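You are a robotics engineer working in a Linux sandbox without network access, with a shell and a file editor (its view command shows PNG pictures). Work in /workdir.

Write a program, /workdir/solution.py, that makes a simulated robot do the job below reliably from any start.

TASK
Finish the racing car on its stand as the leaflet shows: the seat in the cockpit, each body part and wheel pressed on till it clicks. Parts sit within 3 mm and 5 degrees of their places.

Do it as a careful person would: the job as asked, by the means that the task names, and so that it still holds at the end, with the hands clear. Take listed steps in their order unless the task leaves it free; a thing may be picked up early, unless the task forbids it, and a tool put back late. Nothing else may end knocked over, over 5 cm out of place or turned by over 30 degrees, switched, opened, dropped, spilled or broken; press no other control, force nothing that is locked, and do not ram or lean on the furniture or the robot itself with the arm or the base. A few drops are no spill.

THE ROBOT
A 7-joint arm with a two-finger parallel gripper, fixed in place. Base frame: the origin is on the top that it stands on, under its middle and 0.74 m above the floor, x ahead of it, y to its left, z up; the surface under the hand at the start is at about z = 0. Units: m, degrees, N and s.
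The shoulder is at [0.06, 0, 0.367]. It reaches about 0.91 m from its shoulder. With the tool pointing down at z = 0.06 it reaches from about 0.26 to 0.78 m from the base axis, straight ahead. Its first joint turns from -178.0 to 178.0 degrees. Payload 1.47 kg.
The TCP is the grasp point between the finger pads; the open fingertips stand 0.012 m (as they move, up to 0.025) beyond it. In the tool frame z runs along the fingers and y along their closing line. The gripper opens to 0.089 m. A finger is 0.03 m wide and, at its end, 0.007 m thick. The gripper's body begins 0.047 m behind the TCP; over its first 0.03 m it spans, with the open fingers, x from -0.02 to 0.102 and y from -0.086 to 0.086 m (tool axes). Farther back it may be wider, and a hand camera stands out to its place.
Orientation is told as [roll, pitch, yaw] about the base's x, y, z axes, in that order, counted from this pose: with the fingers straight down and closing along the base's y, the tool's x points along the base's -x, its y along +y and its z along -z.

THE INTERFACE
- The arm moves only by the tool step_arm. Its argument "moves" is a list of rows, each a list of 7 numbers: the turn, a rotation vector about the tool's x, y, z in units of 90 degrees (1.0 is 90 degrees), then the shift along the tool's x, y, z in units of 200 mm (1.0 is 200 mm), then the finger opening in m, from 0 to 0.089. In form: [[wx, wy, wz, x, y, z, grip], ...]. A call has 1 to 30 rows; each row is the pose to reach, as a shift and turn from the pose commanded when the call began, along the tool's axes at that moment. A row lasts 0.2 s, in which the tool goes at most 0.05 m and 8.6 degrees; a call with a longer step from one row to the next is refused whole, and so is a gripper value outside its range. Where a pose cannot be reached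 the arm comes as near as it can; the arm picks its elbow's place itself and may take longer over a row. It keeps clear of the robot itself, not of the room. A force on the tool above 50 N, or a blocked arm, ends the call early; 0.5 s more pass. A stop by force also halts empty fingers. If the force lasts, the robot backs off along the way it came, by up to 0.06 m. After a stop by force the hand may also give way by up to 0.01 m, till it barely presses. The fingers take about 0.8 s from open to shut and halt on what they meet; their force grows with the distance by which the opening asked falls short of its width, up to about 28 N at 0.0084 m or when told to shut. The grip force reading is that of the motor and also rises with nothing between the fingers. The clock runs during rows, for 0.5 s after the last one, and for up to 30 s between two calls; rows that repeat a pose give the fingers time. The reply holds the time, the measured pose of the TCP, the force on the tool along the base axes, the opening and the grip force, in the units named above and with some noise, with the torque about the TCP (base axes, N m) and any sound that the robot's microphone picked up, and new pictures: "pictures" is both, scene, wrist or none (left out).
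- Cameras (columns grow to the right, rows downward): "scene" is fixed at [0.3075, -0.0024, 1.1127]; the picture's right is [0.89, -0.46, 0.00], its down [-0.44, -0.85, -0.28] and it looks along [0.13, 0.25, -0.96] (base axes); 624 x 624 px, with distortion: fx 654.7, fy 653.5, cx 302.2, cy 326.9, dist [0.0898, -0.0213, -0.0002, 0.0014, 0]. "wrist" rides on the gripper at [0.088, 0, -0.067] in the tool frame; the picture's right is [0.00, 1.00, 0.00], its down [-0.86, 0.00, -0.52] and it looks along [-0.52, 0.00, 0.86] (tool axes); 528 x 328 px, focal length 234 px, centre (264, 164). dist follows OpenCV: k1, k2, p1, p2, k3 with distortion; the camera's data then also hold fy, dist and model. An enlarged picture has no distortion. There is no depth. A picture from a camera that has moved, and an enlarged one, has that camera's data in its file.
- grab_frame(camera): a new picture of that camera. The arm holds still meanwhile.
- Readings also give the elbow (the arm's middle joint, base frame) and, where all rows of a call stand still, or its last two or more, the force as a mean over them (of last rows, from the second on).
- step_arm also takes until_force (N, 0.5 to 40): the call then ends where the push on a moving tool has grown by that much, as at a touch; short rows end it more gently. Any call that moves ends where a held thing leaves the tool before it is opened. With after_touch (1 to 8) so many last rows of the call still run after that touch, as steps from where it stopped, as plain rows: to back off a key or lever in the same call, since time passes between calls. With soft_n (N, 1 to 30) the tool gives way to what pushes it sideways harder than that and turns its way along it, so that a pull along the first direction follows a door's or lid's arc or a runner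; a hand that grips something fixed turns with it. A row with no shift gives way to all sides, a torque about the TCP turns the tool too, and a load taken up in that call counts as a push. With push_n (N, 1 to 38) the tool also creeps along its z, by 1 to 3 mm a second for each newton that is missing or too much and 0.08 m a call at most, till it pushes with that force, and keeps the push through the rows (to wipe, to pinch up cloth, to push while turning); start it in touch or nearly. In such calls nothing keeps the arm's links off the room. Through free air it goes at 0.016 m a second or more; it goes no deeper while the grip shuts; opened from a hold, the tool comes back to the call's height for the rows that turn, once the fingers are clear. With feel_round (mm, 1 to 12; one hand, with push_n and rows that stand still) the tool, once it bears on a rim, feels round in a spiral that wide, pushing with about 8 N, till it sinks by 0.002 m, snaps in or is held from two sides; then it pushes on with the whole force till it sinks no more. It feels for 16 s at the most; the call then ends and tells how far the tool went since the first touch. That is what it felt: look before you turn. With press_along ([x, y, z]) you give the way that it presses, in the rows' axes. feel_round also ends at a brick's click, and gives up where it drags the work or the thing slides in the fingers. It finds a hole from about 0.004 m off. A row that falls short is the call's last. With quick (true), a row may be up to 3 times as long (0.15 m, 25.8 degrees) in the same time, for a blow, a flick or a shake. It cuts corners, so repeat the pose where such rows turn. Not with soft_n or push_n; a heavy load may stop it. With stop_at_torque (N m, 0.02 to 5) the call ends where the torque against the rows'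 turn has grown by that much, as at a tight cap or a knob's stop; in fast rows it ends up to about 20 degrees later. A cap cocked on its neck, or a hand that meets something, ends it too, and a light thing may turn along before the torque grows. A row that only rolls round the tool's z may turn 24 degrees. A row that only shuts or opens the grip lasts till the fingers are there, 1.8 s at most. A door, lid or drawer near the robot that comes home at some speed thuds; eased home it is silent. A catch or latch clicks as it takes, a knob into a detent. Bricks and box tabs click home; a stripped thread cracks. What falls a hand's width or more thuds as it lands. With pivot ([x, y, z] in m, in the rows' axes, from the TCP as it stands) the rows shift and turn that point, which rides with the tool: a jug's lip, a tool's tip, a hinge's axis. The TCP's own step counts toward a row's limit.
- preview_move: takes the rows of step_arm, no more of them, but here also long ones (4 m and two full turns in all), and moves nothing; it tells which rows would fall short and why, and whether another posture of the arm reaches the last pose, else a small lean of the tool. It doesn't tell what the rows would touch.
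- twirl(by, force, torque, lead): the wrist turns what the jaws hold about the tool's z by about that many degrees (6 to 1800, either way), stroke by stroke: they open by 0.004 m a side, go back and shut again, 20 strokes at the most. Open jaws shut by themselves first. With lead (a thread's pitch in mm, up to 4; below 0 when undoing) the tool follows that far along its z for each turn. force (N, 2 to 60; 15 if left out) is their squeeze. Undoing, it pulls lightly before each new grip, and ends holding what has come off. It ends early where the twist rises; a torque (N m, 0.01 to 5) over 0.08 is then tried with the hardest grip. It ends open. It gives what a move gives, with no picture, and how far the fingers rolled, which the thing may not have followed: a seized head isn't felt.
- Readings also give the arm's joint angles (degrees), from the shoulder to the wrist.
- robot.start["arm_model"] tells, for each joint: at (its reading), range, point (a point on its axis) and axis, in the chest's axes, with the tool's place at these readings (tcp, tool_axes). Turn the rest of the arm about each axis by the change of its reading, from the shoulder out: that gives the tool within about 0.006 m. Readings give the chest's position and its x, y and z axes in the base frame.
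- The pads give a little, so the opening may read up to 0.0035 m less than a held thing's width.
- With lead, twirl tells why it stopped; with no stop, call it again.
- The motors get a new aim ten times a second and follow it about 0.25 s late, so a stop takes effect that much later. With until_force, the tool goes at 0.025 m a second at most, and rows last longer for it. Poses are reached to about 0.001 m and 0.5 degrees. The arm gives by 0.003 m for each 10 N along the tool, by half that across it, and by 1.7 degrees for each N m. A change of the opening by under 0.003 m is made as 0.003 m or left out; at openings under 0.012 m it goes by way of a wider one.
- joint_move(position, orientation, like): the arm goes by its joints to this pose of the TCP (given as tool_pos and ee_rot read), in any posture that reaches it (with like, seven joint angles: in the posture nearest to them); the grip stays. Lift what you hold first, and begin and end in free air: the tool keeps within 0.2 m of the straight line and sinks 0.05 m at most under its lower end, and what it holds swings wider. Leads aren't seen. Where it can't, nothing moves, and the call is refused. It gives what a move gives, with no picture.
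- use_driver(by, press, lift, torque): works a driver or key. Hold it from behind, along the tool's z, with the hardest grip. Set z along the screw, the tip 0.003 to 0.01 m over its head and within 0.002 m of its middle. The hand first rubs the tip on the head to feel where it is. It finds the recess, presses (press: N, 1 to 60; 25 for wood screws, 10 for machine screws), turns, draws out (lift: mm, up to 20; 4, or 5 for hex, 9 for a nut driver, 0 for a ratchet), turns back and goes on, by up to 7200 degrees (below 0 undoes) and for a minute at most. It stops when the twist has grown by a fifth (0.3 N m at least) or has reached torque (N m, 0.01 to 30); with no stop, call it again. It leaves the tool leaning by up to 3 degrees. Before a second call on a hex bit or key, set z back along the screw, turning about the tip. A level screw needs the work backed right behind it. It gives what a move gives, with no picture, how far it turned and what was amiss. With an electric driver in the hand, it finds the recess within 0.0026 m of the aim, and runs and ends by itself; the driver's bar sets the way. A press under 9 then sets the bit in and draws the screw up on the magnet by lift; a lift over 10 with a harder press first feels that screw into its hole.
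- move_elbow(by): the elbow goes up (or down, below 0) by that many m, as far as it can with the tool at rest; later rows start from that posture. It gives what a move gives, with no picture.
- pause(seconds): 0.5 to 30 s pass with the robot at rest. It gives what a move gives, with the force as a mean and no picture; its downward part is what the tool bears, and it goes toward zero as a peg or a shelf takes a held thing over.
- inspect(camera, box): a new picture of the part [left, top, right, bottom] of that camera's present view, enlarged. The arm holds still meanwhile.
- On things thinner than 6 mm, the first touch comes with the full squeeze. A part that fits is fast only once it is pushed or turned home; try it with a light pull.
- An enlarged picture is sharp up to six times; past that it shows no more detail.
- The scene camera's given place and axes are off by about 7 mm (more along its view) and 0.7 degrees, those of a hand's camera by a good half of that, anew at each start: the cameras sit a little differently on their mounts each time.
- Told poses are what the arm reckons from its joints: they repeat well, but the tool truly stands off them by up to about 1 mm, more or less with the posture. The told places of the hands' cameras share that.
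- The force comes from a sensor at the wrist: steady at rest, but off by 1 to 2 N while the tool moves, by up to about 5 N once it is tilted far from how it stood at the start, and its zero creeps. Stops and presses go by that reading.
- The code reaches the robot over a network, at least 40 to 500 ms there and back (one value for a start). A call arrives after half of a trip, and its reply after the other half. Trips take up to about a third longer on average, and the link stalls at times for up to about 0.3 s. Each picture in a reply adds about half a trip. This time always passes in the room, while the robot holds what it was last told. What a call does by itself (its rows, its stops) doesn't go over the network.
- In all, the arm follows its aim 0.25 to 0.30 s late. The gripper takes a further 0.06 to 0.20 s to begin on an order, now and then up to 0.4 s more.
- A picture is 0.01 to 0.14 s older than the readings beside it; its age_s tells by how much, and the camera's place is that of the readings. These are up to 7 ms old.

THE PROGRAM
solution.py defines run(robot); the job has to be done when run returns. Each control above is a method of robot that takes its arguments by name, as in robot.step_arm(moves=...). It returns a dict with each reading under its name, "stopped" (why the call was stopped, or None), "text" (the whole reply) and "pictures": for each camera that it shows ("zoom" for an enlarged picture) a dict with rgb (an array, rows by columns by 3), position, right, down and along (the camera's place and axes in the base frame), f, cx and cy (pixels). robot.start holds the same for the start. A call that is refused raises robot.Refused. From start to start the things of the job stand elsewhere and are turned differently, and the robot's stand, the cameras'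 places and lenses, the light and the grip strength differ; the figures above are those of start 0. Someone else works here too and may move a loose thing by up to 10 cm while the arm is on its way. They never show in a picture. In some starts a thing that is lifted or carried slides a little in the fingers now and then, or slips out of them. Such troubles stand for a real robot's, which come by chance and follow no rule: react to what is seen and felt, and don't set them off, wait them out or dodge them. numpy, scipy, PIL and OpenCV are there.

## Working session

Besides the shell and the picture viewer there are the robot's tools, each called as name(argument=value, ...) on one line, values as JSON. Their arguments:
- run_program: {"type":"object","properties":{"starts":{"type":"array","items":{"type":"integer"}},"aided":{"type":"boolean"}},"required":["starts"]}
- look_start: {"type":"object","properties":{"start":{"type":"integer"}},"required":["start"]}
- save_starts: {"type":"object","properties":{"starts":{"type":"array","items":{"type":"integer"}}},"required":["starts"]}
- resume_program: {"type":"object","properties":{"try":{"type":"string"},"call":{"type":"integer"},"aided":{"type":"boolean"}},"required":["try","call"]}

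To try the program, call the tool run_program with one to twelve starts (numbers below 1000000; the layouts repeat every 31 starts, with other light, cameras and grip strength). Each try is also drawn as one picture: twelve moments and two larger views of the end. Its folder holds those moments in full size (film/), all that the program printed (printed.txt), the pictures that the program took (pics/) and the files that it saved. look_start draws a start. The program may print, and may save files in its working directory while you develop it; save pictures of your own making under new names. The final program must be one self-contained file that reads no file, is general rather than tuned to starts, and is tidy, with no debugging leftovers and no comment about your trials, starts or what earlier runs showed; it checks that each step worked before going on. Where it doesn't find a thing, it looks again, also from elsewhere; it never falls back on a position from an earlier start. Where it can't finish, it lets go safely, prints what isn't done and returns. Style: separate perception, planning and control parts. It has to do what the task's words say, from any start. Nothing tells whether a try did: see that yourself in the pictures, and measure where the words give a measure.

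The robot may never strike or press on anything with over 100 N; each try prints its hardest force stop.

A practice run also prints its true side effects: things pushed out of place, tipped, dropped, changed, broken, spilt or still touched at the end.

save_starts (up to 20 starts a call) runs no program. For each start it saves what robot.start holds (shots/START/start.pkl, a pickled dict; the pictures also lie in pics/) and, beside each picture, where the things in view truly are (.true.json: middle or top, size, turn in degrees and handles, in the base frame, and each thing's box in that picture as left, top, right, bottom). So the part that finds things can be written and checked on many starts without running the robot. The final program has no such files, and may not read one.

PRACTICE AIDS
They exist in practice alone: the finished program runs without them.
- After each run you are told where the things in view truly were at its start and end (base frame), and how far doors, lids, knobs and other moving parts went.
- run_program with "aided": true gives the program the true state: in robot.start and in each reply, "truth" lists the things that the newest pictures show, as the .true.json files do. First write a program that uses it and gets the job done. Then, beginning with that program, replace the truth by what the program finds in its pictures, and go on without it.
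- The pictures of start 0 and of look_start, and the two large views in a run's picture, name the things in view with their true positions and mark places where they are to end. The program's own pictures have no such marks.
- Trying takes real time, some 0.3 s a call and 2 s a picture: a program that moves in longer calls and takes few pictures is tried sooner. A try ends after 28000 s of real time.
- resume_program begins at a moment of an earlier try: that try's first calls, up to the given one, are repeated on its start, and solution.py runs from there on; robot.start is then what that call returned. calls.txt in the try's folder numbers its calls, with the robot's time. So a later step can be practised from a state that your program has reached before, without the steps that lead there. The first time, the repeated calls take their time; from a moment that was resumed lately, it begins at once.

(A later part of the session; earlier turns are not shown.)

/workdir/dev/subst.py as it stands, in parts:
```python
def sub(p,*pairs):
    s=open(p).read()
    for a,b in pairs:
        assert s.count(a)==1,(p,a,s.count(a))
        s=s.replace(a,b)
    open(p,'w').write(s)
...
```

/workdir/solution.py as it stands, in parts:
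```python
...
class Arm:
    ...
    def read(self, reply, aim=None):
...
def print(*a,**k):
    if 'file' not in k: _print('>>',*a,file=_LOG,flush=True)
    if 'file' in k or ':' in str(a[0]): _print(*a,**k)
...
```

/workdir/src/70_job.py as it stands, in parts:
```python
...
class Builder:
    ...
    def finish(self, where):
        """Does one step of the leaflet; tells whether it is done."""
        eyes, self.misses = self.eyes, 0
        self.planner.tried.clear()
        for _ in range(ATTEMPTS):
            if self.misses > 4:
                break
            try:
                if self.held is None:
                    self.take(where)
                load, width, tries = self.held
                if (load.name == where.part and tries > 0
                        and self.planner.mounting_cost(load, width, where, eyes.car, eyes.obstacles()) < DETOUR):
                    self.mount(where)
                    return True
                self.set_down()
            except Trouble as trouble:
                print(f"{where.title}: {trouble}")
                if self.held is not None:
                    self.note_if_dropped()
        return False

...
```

```bash
cd /workdir; cat src/30_edges.py src/40_search.py
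```

```text
# ======================================================================
# Perception: colours, outlines and fitting a shape to pictures
# ======================================================================

TINTS = {
    "wood": (0.00, 0.00, 0.00),
    "white": (0.15, -0.12, 0.19),
    "teal": (-0.25, -0.85, 0.20),
    "yellow": (-0.25, 0.15, -0.80),
    "red": (-1.10, 0.74, 0.00),
    "dark": (-1.00, -0.10, 0.19),
    "brown": (-0.86, 0.05, 0.08),
    "steel": (-0.12, -0.08, 0.14),
    "gold": (-0.70, 0.25, -0.45),
}
TINT_SPREAD = np.array([0.45, 0.10, 0.10])
# Upright teal faces mirror the wood and keep only so small a part of their tint.
TEAL_GAIN = 3.0
STUFFS = list(TINTS)
TINT_TABLE = np.array([TINTS[stuff] for stuff in STUFFS])


def tints_of(rgb):
    """Brightness, redness and blueness on a log scale, counted from those of the table's wood."""
    red, green, blue = np.moveaxis(np.log(cv2.GaussianBlur(rgb, (0, 0), 0.7) + 15.0), -1, 0)
    colours = np.stack([green, red - green, blue - green], -1)
    wooden = (red - blue > 0.31) & (red - blue < 0.8) & (green > 4.6)
    wood = np.median(colours[wooden], 0) if wooden.mean() > 0.03 else (5.2, 0.15, -0.28)
    return (colours - wood).astype(np.float32)


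def told_pose(picture):
    left, _, right = np.linalg.svd(np.column_stack([picture["right"], picture["down"], picture["along"]]))
    return pose(left @ right, picture["position"])


class View:
    """A picture from the hand's camera, with the fingers that stand before it.

    The camera is told to sit at a pose on the tool; the mount is its true pose in that told pose."""

    def __init__(self, picture, on_tool, mount, opening):
        self.rgb = picture["rgb"].astype(np.float32)
        self.f, self.centre = picture["f"], np.array([picture["cx"], picture["cy"]])
        self.size = np.array(self.rgb.shape[1::-1])
        self.told = told_pose(picture)
        self.camera, self.tool = self.told @ mount, self.told @ inverse(on_tool)
        self.fingers = fingers(self.tool, opening)
        self.tints = tints_of(self.rgb)

    def pixels(self, seen):
        """Where points in the camera's axes fall in the picture."""
        return seen[..., :2] / np.maximum(seen[..., 2:], 1e-3) * self.f + self.centre

    def project(self, points):
        return self.pixels(carry(inverse(self.camera), points))

    def grain(self, point):
        """The width of a pixel at a point."""
        return max(carry(inverse(self.camera), point)[2], 0.02) / self.f

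    def rays(self, pixels):
        """Directions through pixels, in the camera's axes, with a depth of one."""
        return np.c_[(pixels - self.centre) / self.f, np.ones(len(pixels))]

    def onto_level(self, pixels, height):
        rays = self.rays(pixels) @ self.camera[:3, :3].T
        runs = (height - self.camera[2, 3]) / np.minimum(rays[:, 2:], -1e-3)
        return self.camera[:3, 3] + rays * runs

    def overlooks(self, point):
        """Whether a point is seen from well above, rather than across the things before it."""
        return unit(self.camera[:3, 3] - point)[2] > 0.55

    def holds(self, pixels, margin=0):
        return ((pixels > margin) & (pixels < self.size - margin)).all(-1)

    def sample(self, layer, pixels):
        grid = (pixels - 0.5).astype(np.float32)
        return cv2.remap(layer, grid[..., 0], grid[..., 1], cv2.INTER_LINEAR, borderMode=cv2.BORDER_REPLICATE)


def first_hits(rays, bodies):
    """Depth, stuff and body number of what each camera ray meets first; bodies are (solids, pose in the camera)."""
    depth, stuff, owner = np.full(len(rays), np.inf), np.zeros(len(rays), int), np.full(len(rays), -1)
    units = rays / np.linalg.norm(rays, axis=1, keepdims=True)
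    for number, (solids, seen) in enumerate(bodies):
        eye, local = inverse(seen)[:3, 3], rays @ seen[:3, :3]
        middles = carry(seen, [solid.middle for solid in solids])
        misses = (middles ** 2).sum(1)[:, None] - (middles @ units.T).clip(0) ** 2
        for solid, miss in zip(solids, misses):
            near = np.flatnonzero(miss < solid.radius ** 2)
            if len(near):
                runs = solid.hit(eye, local[near])
                first = runs < depth[near]
                chosen = near[first]
                depth[chosen], stuff[chosen], owner[chosen] = runs[first], STUFFS.index(solid.stuff), number
    return depth, stuff, owner


class Outline:
    """Points on the visible borders between a shape's stuffs and what lies beside them."""

    def __init__(self, view, solids, seen, others, spacing):
        points, normals, stuffs = [np.zeros((0, 3))], [np.zeros((0, 2))], []
        for solid in solids:
            ahead = carry(seen, solid.points)
            if solid.plain or ahead[:, 2].min() < 0.01:
                continue
            flat = view.pixels(ahead)
            ring = cv2.convexHull(flat.astype(np.float32), returnPoints=False).ravel()
            follow = np.roll(ring, -1)
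            sides = flat[follow] - flat[ring]
            lengths = np.linalg.norm(sides, axis=1) + 1e-9
            ends = np.cumsum(lengths)
            stops = np.arange(spacing / 2, ends[-1], spacing)
            side = np.searchsorted(ends, stops)
            share = 1 - (ends[side] - stops) / lengths[side]
            first, second = solid.points[ring[side]], solid.points[follow[side]]
            points.append(first + share[:, None] * (second - first))
            normals.append(sides[side, ::-1] * [1, -1] / lengths[side, None])
            stuffs += [STUFFS.index(solid.stuff)] * len(side)
        self.points, self.normals = np.concatenate(points), np.concatenate(normals)
        self.inner = self.outer = np.array(stuffs, int)
        self.pixels = view.pixels(carry(seen, self.points))
        self.keep(view.holds(self.pixels, 3))
        rays = view.rays(np.r_[self.pixels - self.normals, self.pixels + 2 * self.normals])
        depth, stuff, owner = (part.reshape(2, -1) for part in first_hits(rays, [(solids, seen)] + others))
        own_depth = carry(seen, self.points)[:, 2]
        self.outer = stuff[1]
        self.keep((owner[0] == 0) & (stuff[0] == self.inner) & (stuff[1] != self.inner)
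                  & (depth[1] > own_depth - 3 * MM - 4 * own_depth / view.f))

    def keep(self, chosen):
        for name in ("points", "normals", "pixels", "inner", "outer"):
            setattr(self, name, getattr(self, name)[chosen])

    def match(self, view, reach):
        """Looks across the outline for the change of stuff; sets each point's offset (px) and strength."""
        self.offsets = self.strengths = np.zeros(len(self.points))
        if not len(self.points):
            return self
        reach = int(math.ceil(reach))
        span = int(np.clip(reach // 3, 3, 8))
        steps = np.arange(-reach - span, reach + span) + 0.5
        lines = self.pixels[:, None] + self.normals[:, None] * steps[:, None]
        along = self.normals[:, None, ::-1] * [1, -1]
        tints, rgb = (sum(view.sample(layer, lines + k * along) for k in (-1.2, 0, 1.2)) / 3
                      for layer in (view.tints, view.rgb))
        change = TINT_TABLE[self.inner] - TINT_TABLE[self.outer]
        weights = change / TINT_SPREAD ** 2
        weights /= (weights * change).sum(1, keepdims=True)
        weights[self.inner == STUFFS.index("teal")] *= TEAL_GAIN
        inside = ((tints - TINT_TABLE[self.outer][:, None]) * weights[:, None]).sum(2).clip(-0.3, 1.2)
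        sums = np.c_[np.zeros(len(inside)), np.cumsum(inside, 1)]
        at = np.arange(span, span + 2 * reach + 1)
        falls = sum((2 * sums[:, at] - sums[:, at - k] - sums[:, at + k]) / k for k in (2, span)) / 2
        best = (falls * (1 - 0.4 * np.linspace(-1, 1, len(at)) ** 2)).argmax(1)
        rows = np.arange(len(best))
        window = rgb[rows[:, None], at[best][:, None] + np.arange(-3, 3)]
        slopes = (np.diff(window, axis=1) * (window[:, -1:] - window[:, :1])).sum(2).clip(1e-6) ** 2
        self.offsets = best - reach + slopes @ np.arange(-2, 3) / slopes.sum(1)
        self.strengths = (falls[rows, best] / 0.6).clip(0, 1) * view.holds(lines[rows, at[best]], 3)
        return self


def adjust(solids, views, place, others, spreads, reaches):
    """Finds the numbers for which place(numbers, view) lays the shape on its edges in every view.

    The spreads tell how far each number may be from zero, the reaches how far (m) each round looks for
    edges. Also returns the share of the outline that lies on an edge, and how uncertain each number is."""
    numbers, probes = np.zeros(len(spreads)), np.eye(len(spreads)) * 1e-6
    prior = np.diag(1 / np.square(spreads))
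    for reach in reaches:
        slopes, misses, weights, slack = [], [], [], []
        for view in views:
            seen = place(numbers, view)
            grain = max(seen[2, 3], 0.02) / view.f
            spacing = np.clip(max(1.5 * MM, reach / 2) / grain, 2.5, 14)
            outline = Outline(view, solids, seen, others(numbers, view), spacing).match(view, max(2.5, reach / grain))
            moved = np.array([view.pixels(carry(place(numbers + probe, view), outline.points)) for probe in probes])
            slopes.append(((moved - outline.pixels) * outline.normals).sum(2).T * grain / 1e-6)
            misses.append(outline.offsets * grain)
            weights.append(outline.strengths ** 2)
            slack.append(np.full(len(outline.points), max(0.3 * MM, 0.5 * grain, reach / 5)))
        slopes, misses, weights, slack = map(np.concatenate, (slopes, misses, weights, slack))
        step = np.zeros(len(spreads))
        for softness in (4, 3, 2, 1, 1, 1):
            trust = weights / (1 + ((misses - slopes @ step) / (softness * slack)) ** 2) / (2 * slack) ** 2
            firmness = slopes.T @ (slopes * trust[:, None]) + prior
            step = np.linalg.solve(firmness, slopes.T @ (trust * misses) - prior @ numbers)
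        numbers = numbers + step
    on_edge = (weights > 0.12) & (np.abs(misses - slopes @ step) < 2 * slack)
    return numbers, on_edge.sum() / max(len(on_edge), 15), np.sqrt(np.diag(np.linalg.inv(firmness)))


def fit(body, views, others, spreads, reaches, frame=np.eye(4)):
    """Moves a body onto its edges. The six spreads hold for shifts and turns along the frame's axes."""
    hinge = pose(frame[:3, :3], body.middle)

    def placed(numbers):
        return hinge @ nudge(numbers) @ inverse(hinge) @ body.pose

    near = {view: [(other.solids, inverse(view.camera) @ other.pose) for other in [view.fingers, *others]]
            for view in views}
    numbers, support, _ = adjust(body.solids, views, lambda numbers, view: inverse(view.camera) @ placed(numbers),
                                 lambda _, view: near[view], spreads, reaches)
    return body.at(placed(numbers)), support


# ======================================================================
# Perception: finding things by their colours
# ======================================================================

# Rows: the stuff expected. Columns: the stuff seen (wood, white, teal, yellow, red, dark).
AGREEMENT = np.array([[0.0, -0.4, -0.7, -0.7, -0.7, -0.4],
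                      [-0.5, 1.0, -1.0, -1.0, -1.0, 0.0],
                      [-1.0, -0.2, 1.0, -1.0, -1.0, 0.1],
                      [-0.6, -1.0, -1.0, 1.0, -1.0, -0.3],
                      [-0.3, -1.0, -1.0, -1.0, 1.0, 0.1],
                      [-0.7, 0.0, -0.7, -0.5, -0.5, 1.0],
                      [0.0, 0.0, -1.0, -1.0, -0.5, 0.3],
                      [0.0, 0.3, -1.0, -1.0, -1.0, 0.3],
                      [0.3, 0.0, -1.0, 1.0, 0.6, 0.4]], np.float32)
UNPAINTED = 255


def ramp(values, low, high):
    return ((values - low) / (high - low)).clip(0, 1)


def colour_shares(view):
    """For each pixel, how much it looks like wood, white, teal, yellow, red and dark stuff; blue is none of them."""
    brightness, redness, blueness = np.moveaxis(view.tints, -1, 0)
    greyness, glare = blueness - redness, 0.17
    window = (int(0.08 * view.f / max(view.camera[2, 3], 0.1)) + 1,) * 2
    for _ in range(2):
        wooden = ((greyness > -0.12) & (greyness < glare + 0.05) & (brightness > -0.3)).astype(np.float32)
        glare = cv2.blur(greyness * wooden, window) / (cv2.blur(wooden, window) + 0.05)
    teal, red = ramp(-redness, 0.25, 0.45), ramp(redness, 0.3, 0.5)
    yellow = ramp(-blueness, 0.25, 0.45) * (1 - red) * (1 - teal)
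    plain = 1 - teal - red - yellow
    overexposed = ramp(view.rgb[..., 0], 225, 250)
    grey, dim = ramp(greyness - glare.clip(0) - 0.06 * overexposed, 0.06, 0.16), ramp(-brightness, 0.2, 0.55)
    white, dark = plain * grey * (1 - dim), plain * np.maximum(grey * dim, ramp(-brightness, 0.8, 1.2))
    return np.dstack([plain - white - dark, white, teal, yellow, red, dark]) * ramp(-blueness, -0.55, -0.42)[..., None]


def silhouettes(view, body):
    """Outline in the picture and stuff of each of a body's solids, the farthest first."""
    into_view = inverse(view.camera)
    ahead = [(carry(into_view, points), solid) for points, solid in zip(body.points, body.solids)]
    ahead.sort(key=lambda piece: -np.linalg.norm(piece[0].mean(0)))
    return [(cv2.convexHull(view.pixels(points * [1, 1, 0] + points.clip(0.02) * EZ).astype(np.float32))[:, 0],
             STUFFS.index(solid.stuff)) for points, solid in ahead if points[:, 2].max() > 0.03]


def paint(canvas, shapes):
    for outline, stuff in shapes:
        cv2.fillConvexPoly(canvas, ((outline - 0.5) * 8).round().astype(np.int32), stuff, shift=3)
    return canvas


def grown(mask, pixels):
    side = 2 * max(1, round(pixels)) + 1
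    return cv2.dilate(mask.astype(np.uint8), cv2.getStructuringElement(cv2.MORPH_ELLIPSE, (side, side))) > 0


class Evidence:
    """What a view shows beside the fingers and the bodies that are already accounted for."""

    def __init__(self, view, known):
        self.view, self.shares = view, colour_shares(view)
        self.open = np.ones(view.size[::-1], bool)
        for body in [view.fingers, *known]:
            self.open &= self.unexplained(body)

    def area_of(self, body, stuff=None):
        """The pixels that a body, or its pieces of one stuff, may cover."""
        shapes = [(ring, 1) for ring, kind in silhouettes(self.view, body) if stuff in (None, STUFFS[kind])]
        margin = min(1 + 1.5 * MM / self.view.grain(body.middle), 6)
        return grown(paint(np.zeros(self.open.shape, np.uint8), shapes), margin)

    def showing(self, stuff):
        return self.shares[..., STUFFS.index(stuff)] > 0.6

    def unexplained(self, body):
        """The pixels beside a body, and those before it with a bright colour that it doesn't have there."""
        strange = [self.showing(stuff) & ~self.area_of(body, stuff) for stuff in ("white", "teal", "yellow")
                   if not all(solid.plain for solid in body.solids)]
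        return np.any([~self.area_of(body), *strange], axis=0)

    def patches(self, stuffs, height, least, most):
        """Middle and width (m) of each patch of these stuffs whose area (square mm) lies in the range."""
        mask = (self.shares[..., [STUFFS.index(stuff) for stuff in stuffs]].sum(2) > 0.6) & self.open
        _, _, boxes, middles = cv2.connectedComponentsWithStats(mask.astype(np.uint8))
        found = []
        for box, spot in zip(boxes[1:], self.view.onto_level(middles[1:] + 0.5, height)):
            grain = self.view.grain(spot)
            if least < box[4] * (grain / MM) ** 2 < most:
                found.append((spot, max(box[2:4]) * grain))
        return found

    def colour_round(self, body, stuff):
        """The area (square mm) that shows a stuff within a body's outline, and that close beside it."""
        grain, within = self.view.grain(body.middle), self.area_of(body)
        beside = (cv2.distanceTransform((~within).astype(np.uint8), cv2.DIST_L2, 3) < 0.012 / grain) & ~within
        return [(self.showing(stuff) & area).sum() * (grain / MM) ** 2 for area in (within, beside)]

    def judge(self, bodies, slack):
        """Slides each body by up to the slack (m) to where the colours agree with it best.

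        Gives for each the area (square mm) that speaks for it, that area's share of what should show, and the body."""
        view, grain = self.view, self.view.grain(bodies[0].middle)
        cell = max(1, int(1.3 * MM / grain))
        free, rim = round(slack / grain / cell), 2 + round(3 * MM / grain / cell)
        drawn = [silhouettes(view, body) for body in bodies]
        if not all(drawn):
            return []
        spread = np.concatenate([outline for shapes in drawn for outline, _ in shapes]).clip(-view.size, 2 * view.size)
        corner = np.floor(spread.min(0)).astype(int) - rim * cell
        size = (np.ptp(spread, axis=0) / cell).astype(int) + 2 * rim + 2
        crop = np.c_[np.eye(2), free * cell - corner]
        layers = np.dstack([self.shares, np.ones(self.open.shape, np.float32)]) * self.open[..., None]
        layers = cv2.warpAffine(layers, crop, tuple((size + 2 * free) * cell), flags=cv2.INTER_NEAREST)
        layers = layers.reshape(-1, cell, size[0] + 2 * free, cell, 7).mean((1, 3))
        speaks = np.moveaxis(layers[..., :6] @ AGREEMENT.T, -1, 0).copy()
        verdicts = []
        for body, shapes in zip(bodies, drawn):
            canvas = np.full(size[::-1], UNPAINTED, np.uint8)
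            stuffs = paint(canvas, [((ring - corner) / cell, k) for ring, k in shapes])
            inside = stuffs != UNPAINTED
            stuffs[grown(inside, rim) & ~grown(inside, 1)] = 0
            scores = sum(cv2.matchTemplate(speaks[k], (stuffs == k).astype(np.float32), cv2.TM_CCORR)
                         for k in {0} | {k for _, k in shapes})
            _, score, _, (column, row) = cv2.minMaxLoc(scores)
            shown = layers[row:row + size[1], column:column + size[0], 6][inside].sum()
            pixel = view.project(body.middle)[None] + (np.array([column, row]) - free) * cell
            slid = shift(view.onto_level(pixel, body.middle[2])[0] - body.middle) @ body.pose
            share = score / max(shown, 0.35 * inside.sum(), 1)
            verdicts.append((score * (grain * cell / MM) ** 2, share, body.at(slid)))
        return sorted(verdicts, key=lambda verdict: -verdict[0])


def leeway(body):
    """How far a part on the table may be from a first guess: three shifts and three turns."""
    if not lies_flat(body):
        return 15 * MM, 15 * MM, 15 * MM, 0.3, 0.3, 0.3
    if not is_upright(body):
        return 15 * MM, 15 * MM, 1 * MM, 0.06, 0.06, 0.3
    return 15 * MM, 15 * MM, (1.2 if is_wheel(body) else 0.4) * MM, 0.004, 0.004, 0.3


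def turned_about(body, spot, anchor, step):
    """The body at every so many degrees, with its anchor point over the spot."""
    return [body.at(shift(*spot[:2], 0) @ turn(EZ, angle) @ shift(*-anchor[:2], 0) @ body.pose)
            for angle in range(0, 360, step)]


def find_chassis(view):
    """The bare chassis, found from the teal cockpit in its dark frame, or None."""
    known = [ROBOT_STAND]
    evidence, bare = Evidence(view, known), Body("chassis", CHASSIS)
    cockpit = np.array([0, -16.7, 50]) * MM
    guesses = [verdict for spot, _ in evidence.patches(["teal"], cockpit[2], 600, 3500) if math.hypot(*spot[:2]) < 0.85
               for verdict in evidence.judge(turned_about(bare, spot, cockpit, 6), 12 * MM)[:1]]
    for area, share, body in sorted(guesses, key=lambda verdict: -verdict[0])[:3]:
        if area > 3000 and share > 0.3:
            body, support = fit(body, [view], known, (0.02, 0.02, 3 * MM, 0.01, 0.01, 0.1), (0.010, 0.006, 0.003))
            if support > 0.5:
                return body
    return None


def find_leaflet(views, car):
    """The leaflet that stands behind the car: paper above its foot, wood before and beside it."""
    foot, rise, steps = np.linspace(-0.2, 0.2, 21), np.linspace(0.01, 0.06, 8), (2 * MM, 7 * MM)
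    paper = [(x, 0.532 * z, z) for x in foot for z in (*steps, 0.02)]
    paper += [(side * (0.21 - step), 0.532 * z, z) for side in (-1, 1) for step in steps for z in rise]
    wood = [(x, -y, 0) for x in foot for y in (*steps, 0.02)]
    wood += [(side * (0.21 + step), 0.532 * z, z) for side in (-1, 1) for step in steps for z in rise]
    signs = np.r_[np.ones(len(paper)), -np.ones(len(wood))]
    layers = []
    for view in views:
        evidence = Evidence(view, [car, ROBOT_STAND])
        layer = (evidence.shares[..., 1] - evidence.shares[..., 0]) * evidence.open
        layers.append(np.pad(layer[1:-1, 1:-1], 1))
    best = car.pose @ shift(0, 0.19, 0)
    coarse, fine = (0.3, 0.11, 6 * MM, np.arange(-14, 15, 2)), (0.01, 0.01, MM, np.arange(-2, 2.1, 0.4))
    for across, along, step, angles in (coarse, fine):
        grid = itertools.product(np.arange(-across, across, step), np.arange(-along, along, step), [0.0])
        offsets = np.array(list(grid))
        found = []
        for angle in angles:
            points = carry(best, carry(turn(EZ, angle), paper + wood) + offsets[:, None])
            scores = sum(view.sample(layer, view.project(points)) @ signs for view, layer in zip(views, layers))
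            found.append((scores.max(), best @ shift(offsets[scores.argmax()]) @ turn(EZ, angle)))
        score, best = max(found, key=lambda entry: entry[0])
    return Body("leaflet", LEAFLET, best) if score > 0.3 * len(signs) else None


def facing_right(wheel, view):
    """The wheel, turned about if the view shows that its gold hub is on the other side."""
    eye = carry(inverse(wheel.pose), view.camera[:3, 3])
    hub = wheel.solids[-1].points * [np.sign(eye[0]), 1, 1]
    pixels = view.project(carry(wheel.pose, [hub * [1, k, k] for k in np.linspace(0.3, 0.9, 7)]))
    if abs(eye[0] - hub[0, 0]) < 0.25 * np.linalg.norm(eye) or not view.holds(pixels).all():
        return wheel
    _, redness, blueness = np.moveaxis(view.sample(view.tints, pixels), -1, 0)
    golden = (redness - blueness > 0.2).mean() > 0.25
    return wheel if golden == (eye[0] > 0) else wheel.at(wheel.pose @ turn(EZ, 180))


def could_lie(body, flat, known):
    """Whether a part on the table is clear of the other things, or one that isn't is propped on them."""
    gap = body.gap(known, 0.01)
    return body.low[2] > -4 * MM and (gap > -3 * MM if flat else -8 * MM < gap < 6 * MM)


def landed(body, view, known):
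    """The body brought down along the line of sight till it meets one of the other things; None if it meets none."""
    rise = (view.camera[:3, 3] - body.middle) / (view.camera[2, 3] - body.middle[2])
    sinking = (body.at(shift((height - body.low[2]) * rise) @ body.pose) for height in np.arange(0.09, 0.005, -0.003))
    return next((lower for lower in sinking if lower.gap(known, 0) < 0), None)


def distinct(bodies, count):
    """The first so many bodies, leaving out those that are turned much like one before."""
    chosen = []
    for body in bodies:
        if len(chosen) == count:
            break
        if not any(other.name == body.name and apart(other.pose, body.pose)[1] < 40 for other in chosen):
            chosen.append(body)
    return chosen


def recognise(views, spot, width, candidates, known):
    """The candidate that lies at a patch of the first view, fitted to all views, or None; and its support."""
    view, verdicts = views[0], []
    evidence = Evidence(view, known)
    for body in candidates:
        reach = max(width, np.linalg.norm((body.high - body.low)[:2])) / 2
        over = view.onto_level(view.project(spot)[None], body.middle[2])[0]
        verdicts += evidence.judge(turned_about(body, over, body.middle, 15), min(reach, 0.06))
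    guesses = [body for _, share, body in sorted(verdicts, key=lambda verdict: -verdict[0]) if share > 0.15]
    leaning = (body for body in guesses if body.low[2] < 0.02 and not lies_flat(body))
    on_top = (body for body in guesses if body.low[2] > 0.02)
    finalists = (distinct(filter(lies_flat, guesses), 8) + distinct(leaning, 6)
                 + [landed(body, view, known) for body in distinct(on_top, 12)])
    verdicts = []
    for guess in filter(None, finalists):
        flat = lies_flat(guess)
        reaches = (0.007, 0.004, 0.002, 0.001) if flat else (0.010, 0.007, 0.005, 0.003, 0.002, 0.001)
        body, support = fit(guess, views, known, leeway(guess), reaches)
        weight = (1 + support + 0.1 * flat) / view.grain(body.middle) ** 2
        verdicts += [(area * weight, body, support) for area, share, _ in evidence.judge([body], 0)
                     if share > 0.4 and support > 0.4 and could_lie(body, flat, known)]
    if not verdicts:
        return None, 0.0
    _, best, support = max(verdicts, key=lambda verdict: verdict[0])
    return facing_right(best, view) if is_wheel(best) else best, support
```

```bash
cd /workdir; python3 - <<'P'
exec(open('dev/subst.py').read())
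sub('src/70_job.py',("    except Trouble as trouble:\n        print(f\"Stopped: {trouble}\")","    except Exception as trouble:\n        print(f\"Stopped: {trouble}\")"))
P
dev/build.sh; tail -18 solution.py; grep -n -i -E "open\(|pickle|truth|imwrite|savez|debug|trial|start [0-9]" solution.py; grep -n "print(" solution.py; wc solution.py; cp solution.py dev/solution_v6b.py; cp -r src dev/src_v6b
```

```text
        with contextlib.suppress(Trouble):
            self.travel(from_polar(azimuth, np.clip(radius, 0.32, 0.42), max(height, 0.28), np.clip(twist, 30, 330)))


def run(robot):
    builder = Builder(robot)
    try:
        builder.get_bearings()
        builder.search()
        builder.eyes.note_cradles()
        for where in STEPS:
            if not builder.finish(where):
                break
    except Exception as trouble:
        print(f"Stopped: {trouble}")
    builder.stand_clear()
    left = [where.title for where in builder.eyes.to_do]
    print("Not done: " + ", ".join(left) if left else "Done: the car is finished")
1398:def draws_into_open(part, things):
1537:        draws = draws_into_open(part, things)
2143:                print(f"{where.title}: {trouble}")
2170:        print(f"Stopped: {trouble}")
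2173:    print("Not done: " + ", ".join(left) if left else "Done: the car is finished")
  2173  13360 109717 solution.py
```

run_program(starts=[47,48,49,50,51,52,53,54,55,56,57,58], aided=false)

```text
start 47: the program ran to its end; ended at 959 s after 652 calls; force stops 0; side effects: none; picture: runs/061_start47/film.png
truly, at the start (base frame, m): racing seat middle [0.675, 0.24, 0.018], turned 26.0 degrees; front aerofoil middle [0.071, 0.395, 0.008], turned -126.0 degrees; nose cone middle [0.258, 0.089, 0.009], turned 130.0 degrees; left side pod middle [0.387, 0.15, 0.012], turned -119.0 degrees; right side pod middle [0.695, 0.063, 0.012], turned -167.0 degrees; engine cowl middle [0.498, 0.021, 0.018], turned 75.0 degrees; tail spoiler middle [0.572, 0.205, 0.021], turned 116.0 degrees; yellow-ringed slick tyre middle [0.256, 0.325, 0.024], turned 0.0 degrees; red-ringed slick tyre middle [0.18, 0.325, 0.024], turned 0.0 degrees; yellow-ringed slick tyre middle [0.584, 0.325, 0.024], turned 0.0 degrees; red-ringed slick tyre middle [0.66, 0.325, 0.024], turned 0.0 degrees; car leaflet middle [0.486, 0.523, 0.133], turned 4.0 degrees
truly, at the end (base frame, m): racing seat middle [0.42, 0.25, 0.056], turned 0.0 degrees; front aerofoil middle [0.42, 0.133, 0.041], turned 0.0 degrees; nose cone middle [0.42, 0.176, 0.059], turned 1.0 degrees; left side pod middle [0.391, 0.283, 0.046], turned 0.0 degrees; right side pod middle [0.449, 0.284, 0.046], turned 0.0 degrees; engine cowl middle [0.42, 0.323, 0.068], turned 0.0 degrees; tail spoiler middle [0.42, 0.393, 0.071], turned 0.0 degrees; yellow-ringed slick tyre middle [0.369, 0.183, 0.05], turned -90.0 degrees; red-ringed slick tyre middle [0.37, 0.359, 0.05], turned 90.0 degrees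; yellow-ringed slick tyre middle [0.471, 0.183, 0.05], turned -90.0 degrees; red-ringed slick tyre middle [0.47, 0.359, 0.05], turned 90.0 degrees; car leaflet middle [0.486, 0.523, 0.133], turned 4.0 degrees; gear spacer middle [-0.002, 0.235, 0.004], turned 0.0 degrees
left side pod: it slipped out of the fingers
left side pod: it slipped out of the fingers
engine cowl: it slipped out of the fingers
nose cone: it has turned in the fingers
left rear wheel: it slipped out of the fingers
Done: the car is finished

start 48: the program ran to its end; ended at 612 s after 422 calls; force stops 0; side effects: none; picture: runs/061_start48/film.png
truly, at the start (base frame, m): racing seat middle [0.529, 0.261, 0.018], turned -90.0 degrees; front aerofoil middle [0.248, 0.306, 0.008], turned -67.0 degrees; nose cone middle [0.563, 0.17, 0.009], turned 70.0 degrees; left side pod middle [0.143, 0.254, 0.012], turned -81.0 degrees; right side pod middle [0.456, 0.039, 0.012], turned 104.0 degrees; engine cowl middle [0.459, 0.173, 0.018], turned -25.0 degrees; tail spoiler middle [0.336, 0.02, 0.021], turned 155.0 degrees; yellow-ringed slick tyre middle [0.156, 0.325, 0.024], turned 0.0 degrees; red-ringed slick tyre middle [0.08, 0.325, 0.024], turned 0.0 degrees; yellow-ringed slick tyre middle [0.484, 0.325, 0.024], turned 0.0 degrees; red-ringed slick tyre middle [0.56, 0.325, 0.024], turned 0.0 degrees; car leaflet middle [0.313, 0.498, 0.133], turned -7.0 degrees
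truly, at the end (base frame, m): racing seat middle [0.32, 0.249, 0.056], turned 0.0 degrees; front aerofoil middle [0.32, 0.133, 0.041], turned 0.0 degrees; nose cone middle [0.32, 0.175, 0.059], turned 0.0 degrees; left side pod middle [0.292, 0.283, 0.046], turned 0.0 degrees; right side pod middle [0.349, 0.283, 0.046], turned 0.0 degrees; engine cowl middle [0.32, 0.322, 0.068], turned 0.0 degrees; tail spoiler middle [0.32, 0.392, 0.071], turned 0.0 degrees; yellow-ringed slick tyre middle [0.27, 0.183, 0.05], turned 90.0 degrees; red-ringed slick tyre middle [0.271, 0.359, 0.05], turned -90.0 degrees; yellow-ringed slick tyre middle [0.371, 0.183, 0.05], turned -90.0 degrees; red-ringed slick tyre middle [0.37, 0.359, 0.05], turned 90.0 degrees; car leaflet middle [0.313, 0.498, 0.133], turned -7.0 degrees
front aerofoil: it has been moved
Done: the car is finished

start 49: the program ran to its end; ended at 778 s after 516 calls; force stops 1, the hardest at 50 N; side effects: none; picture: runs/061_start49/film.png
truly, at the start (base frame, m): racing seat middle [0.505, 0.376, 0.018], turned -87.0 degrees; front aerofoil middle [0.259, 0.104, 0.008], turned 74.0 degrees; nose cone middle [0.607, 0.131, 0.009], turned -92.0 degrees; left side pod middle [0.313, 0.382, 0.012], turned 91.0 degrees; right side pod middle [0.583, 0.395, 0.012], turned 179.0 degrees; engine cowl middle [0.533, 0.222, 0.018], turned 9.0 degrees; tail spoiler middle [0.722, 0.089, 0.021], turned -141.0 degrees; yellow-ringed slick tyre middle [0.206, 0.325, 0.024], turned 0.0 degrees; red-ringed slick tyre middle [0.13, 0.325, 0.024], turned 0.0 degrees; yellow-ringed slick tyre middle [0.534, 0.325, 0.024], turned 0.0 degrees; red-ringed slick tyre middle [0.61, 0.325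, 0.024], turned 0.0 degrees; car leaflet middle [0.336, 0.528, 0.133], turned 1.0 degrees
truly, at the end (base frame, m): racing seat middle [0.37, 0.25, 0.056], turned 0.0 degrees; front aerofoil middle [0.37, 0.133, 0.041], turned 0.0 degrees; nose cone middle [0.37, 0.175, 0.059], turned 0.0 degrees; left side pod middle [0.342, 0.283, 0.046], turned 0.0 degrees; right side pod middle [0.399, 0.283, 0.046], turned 0.0 degrees; engine cowl middle [0.37, 0.322, 0.068], turned 0.0 degrees; tail spoiler middle [0.37, 0.392, 0.071], turned 0.0 degrees; yellow-ringed slick tyre middle [0.32, 0.183, 0.05], turned -90.0 degrees; red-ringed slick tyre middle [0.321, 0.359, 0.05], turned -90.0 degrees; yellow-ringed slick tyre middle [0.421, 0.183, 0.05], turned 90.0 degrees; red-ringed slick tyre middle [0.42, 0.359, 0.05], turned 90.0 degrees; car leaflet middle [0.336, 0.528, 0.133], turned 1.0 degrees
front aerofoil: it slipped out of the fingers
tail spoiler: it has shifted in the fingers
Done: the car is finished

start 50: the program ran to its end; ended at 598 s after 436 calls; force stops 0; side effects: none; picture: runs/061_start50/film.png
truly, at the start (base frame, m): racing seat middle [0.286, 0.249, 0.018], turned -131.0 degrees; front aerofoil middle [0.392, 0.145, 0.008], turned -105.0 degrees; nose cone middle [0.771, 0.225, 0.009], turned -14.0 degrees; left side pod middle [0.211, 0.195, 0.012], turned 147.0 degrees; right side pod middle [0.466, 0.418, 0.012], turned 2.0 degrees; engine cowl middle [0.583, 0.251, 0.018], turned -150.0 degrees; tail spoiler middle [0.525, 0.405, 0.021], turned -139.0 degrees; yellow-ringed slick tyre middle [0.256, 0.375, 0.024], turned 0.0 degrees; red-ringed slick tyre middle [0.18, 0.375, 0.024], turned 0.0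 degrees; yellow-ringed slick tyre middle [0.584, 0.375, 0.024], turned 0.0 degrees; red-ringed slick tyre middle [0.66, 0.375, 0.024], turned 0.0 degrees; car leaflet middle [0.401, 0.576, 0.133], turned 2.0 degrees
truly, at the end (base frame, m): racing seat middle [0.42, 0.3, 0.056], turned 0.0 degrees; front aerofoil middle [0.42, 0.183, 0.041], turned 0.0 degrees; nose cone middle [0.42, 0.225, 0.059], turned 0.0 degrees; left side pod middle [0.392, 0.333, 0.046], turned 0.0 degrees; right side pod middle [0.449, 0.333, 0.046], turned 1.0 degrees; engine cowl middle [0.42, 0.372, 0.068], turned 0.0 degrees; tail spoiler middle [0.42, 0.442, 0.071], turned 0.0 degrees; yellow-ringed slick tyre middle [0.37, 0.233, 0.05], turned 90.0 degrees; red-ringed slick tyre middle [0.371, 0.409, 0.05], turned 90.0 degrees; yellow-ringed slick tyre middle [0.471, 0.233, 0.05], turned 90.0 degrees; red-ringed slick tyre middle [0.47, 0.409, 0.05], turned 90.0 degrees; car leaflet middle [0.401, 0.576, 0.133], turned 2.0 degrees; gear spacer middle [-0.002, 0.285, 0.004], turned 0.0 degrees
Done: the car is finished

start 51: the program ran to its end; ended at 592 s after 372 calls; force stops 0; side effects: none; picture: runs/061_start51/film.png
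truly, at the start (base frame, m): racing seat middle [0.33, 0.296, 0.018], turned 70.0 degrees; front aerofoil middle [0.447, 0.099, 0.008], turned 45.0 degrees; nose cone middle [0.682, 0.199, 0.009], turned -69.0 degrees; left side pod middle [0.391, 0.424, 0.012], turned -48.0 degrees; right side pod middle [0.561, 0.333, 0.012], turned 53.0 degrees; engine cowl middle [0.345, 0.217, 0.018], turned -116.0 degrees; tail spoiler middle [0.783, 0.224, 0.021], turned 79.0 degrees; yellow-ringed slick tyre middle [0.306, 0.375, 0.024], turned 0.0 degrees; red-ringed slick tyre middle [0.23, 0.375, 0.024], turned 0.0 degrees; yellow-ringed slick tyre middle [0.634, 0.375, 0.024], turned 0.0 degrees; red-ringed slick tyre middle [0.71, 0.375, 0.024], turned 0.0 degrees
truly, at the end (base frame, m): racing seat middle [0.47, 0.3, 0.056], turned 0.0 degrees; front aerofoil middle [0.47, 0.183, 0.041], turned 0.0 degrees; nose cone middle [0.47, 0.225, 0.059], turned 0.0 degrees; left side pod middle [0.442, 0.333, 0.046], turned 0.0 degrees; right side pod middle [0.499, 0.333, 0.046], turned 0.0 degrees; engine cowl middle [0.47, 0.372, 0.068], turned 0.0 degrees; tail spoiler middle [0.47, 0.442, 0.071], turned 0.0 degrees; yellow-ringed slick tyre middle [0.42, 0.233, 0.05], turned 90.0 degrees; red-ringed slick tyre middle [0.421, 0.409, 0.05], turned 90.0 degrees; yellow-ringed slick tyre middle [0.521, 0.233, 0.05], turned -90.0 degrees; red-ringed slick tyre middle [0.52, 0.409, 0.05], turned -90.0 degrees; car leaflet middle [0.352, 0.585, 0.133], turned 1.0 degrees; gear spacer middle [0.048, 0.285, 0.004], turned 0.0 degrees; coupling cup middle [0.01, 0.215, 0.014], turned 180.0 degrees; thumb nut middle [-0.01, 0.285, 0.007], turned 180.0 degrees; bearing bridge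 middle [-0.016, 0.365, 0.006], turned 0.0 degrees
Done: the car is finished

start 52: the program ran to its end; ended at 1233 s after 685 calls; force stops 0; side effects: none; picture: runs/061_start52/film.png
truly, at the start (base frame, m): racing seat middle [0.503, 0.362, 0.018], turned 118.0 degrees; front aerofoil middle [0.229, 0.181, 0.008], turned -179.0 degrees; nose cone middle [0.635, 0.255, 0.009], turned -76.0 degrees; left side pod middle [0.147, 0.526, 0.012], turned -108.0 degrees; right side pod middle [0.53, 0.226, 0.012], turned -91.0 degrees; engine cowl middle [0.332, 0.273, 0.018], turned 179.0 degrees; tail spoiler middle [0.536, 0.101, 0.021], turned -141.0 degrees; yellow-ringed slick tyre middle [0.584, 0.375, 0.024], turned 0.0 degrees; red-ringed slick tyre middle [0.66, 0.375, 0.024], turned 0.0 degrees; car leaflet middle [0.422, 0.585, 0.133], turned -1.0 degrees
truly, at the end (base frame, m): racing seat middle [0.42, 0.3, 0.056], turned 0.0 degrees; front aerofoil middle [0.42, 0.183, 0.041], turned 0.0 degrees; nose cone middle [0.42, 0.225, 0.059], turned -1.0 degrees; left side pod middle [0.392, 0.333, 0.046], turned 0.0 degrees; right side pod middle [0.449, 0.333, 0.046], turned 0.0 degrees; engine cowl middle [0.42, 0.372, 0.068], turned 0.0 degrees; tail spoiler middle [0.42, 0.442, 0.071], turned 0.0 degrees; yellow-ringed slick tyre middle [0.37, 0.233, 0.05], turned 90.0 degrees; red-ringed slick tyre middle [0.371, 0.409, 0.05], turned -90.0 degrees; yellow-ringed slick tyre middle [0.471, 0.233, 0.05], turned 90.0 degrees; red-ringed slick tyre middle [0.47, 0.409, 0.05], turned -90.0 degrees; car leaflet middle [0.422, 0.585, 0.133], turned -1.0 degrees; gear spacer middle [-0.002, 0.285, 0.004], turned 0.0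 degrees
right side pod: the fingers missed it
left side pod: it slipped out of the fingers
front aerofoil: it slipped out of the fingers
left rear wheel: it slipped out of the fingers
left rear wheel: it slipped out of the fingers
Done: the car is finished

start 53: the program ran to its end; ended at 692 s after 479 calls; force stops 0; side effects: none; picture: runs/061_start53/film.png
truly, at the start (base frame, m): racing seat middle [0.557, 0.213, 0.018], turned 131.0 degrees; front aerofoil middle [0.282, 0.035, 0.008], turned -162.0 degrees; nose cone middle [0.467, 0.139, 0.009], turned -141.0 degrees; left side pod middle [0.051, 0.398, 0.012], turned -86.0 degrees; right side pod middle [0.612, 0.432, 0.012], turned 4.0 degrees; engine cowl middle [0.169, 0.206, 0.018], turned -4.0 degrees; tail spoiler middle [0.673, 0.259, 0.021], turned 156.0 degrees; yellow-ringed slick tyre middle [0.156, 0.325, 0.024], turned 0.0 degrees; red-ringed slick tyre middle [0.08, 0.325, 0.024], turned 0.0 degrees; yellow-ringed slick tyre middle [0.484, 0.325, 0.024], turned 0.0 degrees; red-ringed slick tyre middle [0.56, 0.325, 0.024], turned 0.0 degrees; car leaflet middle [0.312, 0.508, 0.133], turned 1.0 degrees
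truly, at the end (base frame, m): racing seat middle [0.32, 0.25, 0.056], turned 0.0 degrees; front aerofoil middle [0.32, 0.133, 0.041], turned 1.0 degrees; nose cone middle [0.32, 0.175, 0.059], turned 0.0 degrees; left side pod middle [0.292, 0.283, 0.046], turned 0.0 degrees; right side pod middle [0.349, 0.283, 0.046], turned 0.0 degrees; engine cowl middle [0.32, 0.322, 0.068], turned 0.0 degrees; tail spoiler middle [0.32, 0.392, 0.071], turned 0.0 degrees; yellow-ringed slick tyre middle [0.27, 0.183, 0.05], turned -90.0 degrees; red-ringed slick tyre middle [0.271, 0.359, 0.05], turned -90.0 degrees; yellow-ringed slick tyre middle [0.371, 0.183, 0.05], turned 90.0 degrees; red-ringed slick tyre middle [0.37, 0.359, 0.05], turned 90.0 degrees; car leaflet middle [0.312, 0.508, 0.133], turned 1.0 degrees
front aerofoil: it has turned in the fingers
Done: the car is finished

start 54: the program ran to its end; ended at 624 s after 454 calls; force stops 0; side effects: none; picture: runs/061_start54/film.png
truly, at the start (base frame, m): racing seat middle [0.036, -0.246, 0.018], turned -15.0 degrees; front aerofoil middle [-0.026, -0.309, 0.008], turned -1.0 degrees; nose cone middle [0.233, -0.159, 0.009], turned 76.0 degrees; left side pod middle [0.11, -0.174, 0.012], turned 116.0 degrees; right side pod middle [0.155, -0.367, 0.012], turned 115.0 degrees; engine cowl middle [0.258, -0.361, 0.018], turned -72.0 degrees; tail spoiler middle [0.028, -0.398, 0.021], turned 2.0 degrees; yellow-ringed slick tyre middle [0.275, -0.106, 0.024], turned -90.0 degrees; red-ringed slick tyre middle [0.275, -0.03, 0.024], turned -90.0 degrees; yellow-ringed slick tyre middle [0.275, -0.434, 0.024], turned -90.0 degrees; red-ringed slick tyre middle [0.275, -0.51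, 0.024], turned -90.0 degrees; car leaflet middle [0.443, -0.217, 0.133], turned -84.0 degrees
truly, at the end (base frame, m): racing seat middle [0.2, -0.27, 0.056], turned -90.0 degrees; front aerofoil middle [0.084, -0.27, 0.041], turned -91.0 degrees; nose cone middle [0.126, -0.27, 0.059], turned -90.0 degrees; left side pod middle [0.233, -0.241, 0.046], turned -89.0 degrees; right side pod middle [0.233, -0.298, 0.046], turned -90.0 degrees; engine cowl middle [0.273, -0.27, 0.068], turned -90.0 degrees; tail spoiler middle [0.343, -0.27, 0.071], turned -90.0 degrees; yellow-ringed slick tyre middle [0.183, -0.419, 0.021], turned -177.0 degrees; red-ringed slick tyre middle [0.275, -0.03, 0.024], turned -90.0 degrees; yellow-ringed slick tyre middle [0.133, -0.321, 0.05], turned 180.0 degrees; red-ringed slick tyre middle [0.275, -0.51, 0.024], turned -90.0 degrees; car leaflet middle [0.443, -0.217, 0.133], turned -84.0 degrees
left front wheel: that is out of reach
left front wheel: that is out of reach
left front wheel: that is out of reach
left front wheel: that is out of reach
left front wheel: that is out of reach
left front wheel: that is out of reach
left front wheel: that is out of reach
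left front wheel: that is out of reach
Not done: left front wheel, right rear wheel, left rear wheel

start 55: the program ran to its end; ended at 737 s after 420 calls; force stops 0; side effects: none; picture: runs/061_start55/film.png
truly, at the start (base frame, m): racing seat middle [0.425, 0.142, 0.018], turned -176.0 degrees; front aerofoil middle [0.112, 0.29, 0.008], turned -13.0 degrees; nose cone middle [0.422, 0.259, 0.009], turned -150.0 degrees; right side pod middle [0.664, 0.257, 0.012], turned -137.0 degrees; engine cowl middle [0.253, 0.263, 0.018], turned 8.0 degrees; tail spoiler middle [0.539, 0.229, 0.021], turned -49.0 degrees; yellow-ringed slick tyre middle [0.156, 0.375, 0.024], turned 0.0 degrees; red-ringed slick tyre middle [0.08, 0.375, 0.024], turned 0.0 degrees; yellow-ringed slick tyre middle [0.484, 0.375, 0.024], turned 0.0 degrees; red-ringed slick tyre middle [0.56, 0.375, 0.024], turned 0.0 degrees
truly, at the end (base frame, m): racing seat middle [0.32, 0.3, 0.056], turned 0.0 degrees; front aerofoil middle [0.32, 0.183, 0.041], turned 0.0 degrees; nose cone middle [0.32, 0.226, 0.059], turned 0.0 degrees; left side pod middle [0.291, 0.333, 0.046], turned 0.0 degrees; right side pod middle [0.348, 0.333, 0.046], turned 0.0 degrees; engine cowl middle [0.32, 0.373, 0.068], turned 0.0 degrees; tail spoiler middle [0.32, 0.443, 0.071], turned 0.0 degrees; yellow-ringed slick tyre middle [0.269, 0.233, 0.05], turned -90.0 degrees; red-ringed slick tyre middle [0.27, 0.409, 0.05], turned 90.0 degrees; yellow-ringed slick tyre middle [0.371, 0.233, 0.05], turned 90.0 degrees; red-ringed slick tyre middle [0.37, 0.409, 0.05], turned -91.0 degrees; car leaflet middle [0.188, 0.571, 0.133], turned 4.0 degrees
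right side pod: it has been moved
Done: the car is finished

start 56: the program ran to its end; ended at 536 s after 383 calls; force stops 0; side effects: none; picture: runs/061_start56/film.png
truly, at the start (base frame, m): racing seat middle [0.62, 0.177, 0.018], turned 100.0 degrees; front aerofoil middle [0.219, 0.264, 0.008], turned -94.0 degrees; nose cone middle [0.5, 0.306, 0.009], turned -165.0 degrees; left side pod middle [0.301, 0.296, 0.012], turned -23.0 degrees; right side pod middle [0.295, 0.143, 0.012], turned -73.0 degrees; tail spoiler middle [0.628, 0.29, 0.021], turned -179.0 degrees; yellow-ringed slick tyre middle [0.256, 0.375, 0.024], turned 0.0 degrees; yellow-ringed slick tyre middle [0.584, 0.375, 0.024], turned 0.0 degrees; red-ringed slick tyre middle [0.66, 0.375, 0.024], turned 0.0 degrees
truly, at the end (base frame, m): racing seat middle [0.42, 0.3, 0.056], turned -1.0 degrees; front aerofoil middle [0.42, 0.183, 0.041], turned 0.0 degrees; nose cone middle [0.42, 0.225, 0.059], turned 0.0 degrees; left side pod middle [0.392, 0.333, 0.046], turned -1.0 degrees; right side pod middle [0.449, 0.333, 0.046], turned 0.0 degrees; engine cowl middle [0.42, 0.372, 0.068], turned 0.0 degrees; tail spoiler middle [0.42, 0.442, 0.071], turned 0.0 degrees; yellow-ringed slick tyre middle [0.37, 0.233, 0.05], turned -90.0 degrees; red-ringed slick tyre middle [0.371, 0.409, 0.05], turned 90.0 degrees; yellow-ringed slick tyre middle [0.471, 0.233, 0.05], turned -90.0 degrees; red-ringed slick tyre middle [0.47, 0.409, 0.05], turned 90.0 degrees; car leaflet middle [0.371, 0.564, 0.133], turned 3.0 degrees; gear spacer middle [-0.002, 0.285, 0.004], turned 0.0 degrees
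engine cowl: it has been moved
Done: the car is finished

start 57: the program ran to its end; ended at 791 s after 452 calls; force stops 0; side effects: none; picture: runs/061_start57/film.png
truly, at the start (base frame, m): racing seat middle [0.691, -0.006, 0.018], turned -2.0 degrees; nose cone middle [0.694, 0.217, 0.009], turned 104.0 degrees; left side pod middle [0.556, 0.152, 0.012], turned 124.0 degrees; right side pod middle [0.613, 0.065, 0.012], turned 178.0 degrees; engine cowl middle [0.339, 0.235, 0.018], turned 76.0 degrees; tail spoiler middle [0.575, 0.262, 0.021], turned -169.0 degrees; yellow-ringed slick tyre middle [0.306, 0.325, 0.024], turned 0.0 degrees; red-ringed slick tyre middle [0.23, 0.325, 0.024], turned 0.0 degrees; yellow-ringed slick tyre middle [0.634, 0.325, 0.024], turned 0.0 degrees; red-ringed slick tyre middle [0.71, 0.325, 0.024], turned 0.0 degrees; car leaflet middle [0.434, 0.5, 0.133], turned 4.0 degrees
truly, at the end (base frame, m): racing seat middle [0.47, 0.25, 0.056], turned 0.0 degrees; front aerofoil middle [0.47, 0.133, 0.041], turned 0.0 degrees; nose cone middle [0.47, 0.175, 0.059], turned 0.0 degrees; left side pod middle [0.442, 0.283, 0.046], turned -1.0 degrees; right side pod middle [0.499, 0.283, 0.046], turned 1.0 degrees; engine cowl middle [0.47, 0.322, 0.068], turned 0.0 degrees; tail spoiler middle [0.47, 0.392, 0.071], turned 0.0 degrees; yellow-ringed slick tyre middle [0.42, 0.183, 0.05], turned -90.0 degrees; red-ringed slick tyre middle [0.421, 0.359, 0.05], turned 90.0 degrees; yellow-ringed slick tyre middle [0.521, 0.183, 0.05], turned 90.0 degrees; red-ringed slick tyre middle [0.52, 0.359, 0.05], turned -90.0 degrees; car leaflet middle [0.434, 0.5, 0.133], turned 4.0 degrees; gear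 spacer middle [0.048, 0.235, 0.004], turned 0.0 degrees
tail spoiler: it slipped out of the fingers
Done: the car is finished

start 58: the program ran to its end; ended at 638 s after 441 calls; force stops 0; side effects: none; picture: runs/061_start58/film.png
truly, at the start (base frame, m): racing seat middle [0.444, 0.144, 0.018], turned -155.0 degrees; front aerofoil middle [0.265, 0.094, 0.008], turned 57.0 degrees; nose cone middle [0.661, 0.108, 0.009], turned -47.0 degrees; left side pod middle [0.272, 0.289, 0.012], turned 114.0 degrees; right side pod middle [0.444, -0.001, 0.012], turned -51.0 degrees; engine cowl middle [0.221, 0.198, 0.018], turned 106.0 degrees; tail spoiler middle [0.575, -0.016, 0.021], turned 123.0 degrees; yellow-ringed slick tyre middle [0.206, 0.275, 0.024], turned 0.0 degrees; red-ringed slick tyre middle [0.13, 0.275, 0.024], turned 0.0 degrees; yellow-ringed slick tyre middle [0.534, 0.275, 0.024], turned 0.0 degrees; red-ringed slick tyre middle [0.61, 0.275, 0.024], turned 0.0 degrees
truly, at the end (base frame, m): racing seat middle [0.37, 0.2, 0.056], turned 0.0 degrees; front aerofoil middle [0.37, 0.083, 0.041], turned 0.0 degrees; nose cone middle [0.37, 0.125, 0.059], turned -1.0 degrees; left side pod middle [0.342, 0.233, 0.046], turned 0.0 degrees; right side pod middle [0.399, 0.233, 0.046], turned 0.0 degrees; engine cowl middle [0.37, 0.272, 0.068], turned 1.0 degrees; tail spoiler middle [0.37, 0.342, 0.071], turned 0.0 degrees; yellow-ringed slick tyre middle [0.32, 0.133, 0.05], turned 90.0 degrees; red-ringed slick tyre middle [0.321, 0.309, 0.05], turned -90.0 degrees; yellow-ringed slick tyre middle [0.421, 0.133, 0.05], turned -90.0 degrees; red-ringed slick tyre middle [0.42, 0.309, 0.05], turned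 -90.0 degrees; car leaflet middle [0.41, 0.481, 0.133], turned 1.0 degrees
seat: it has been moved
Done: the car is finished
```

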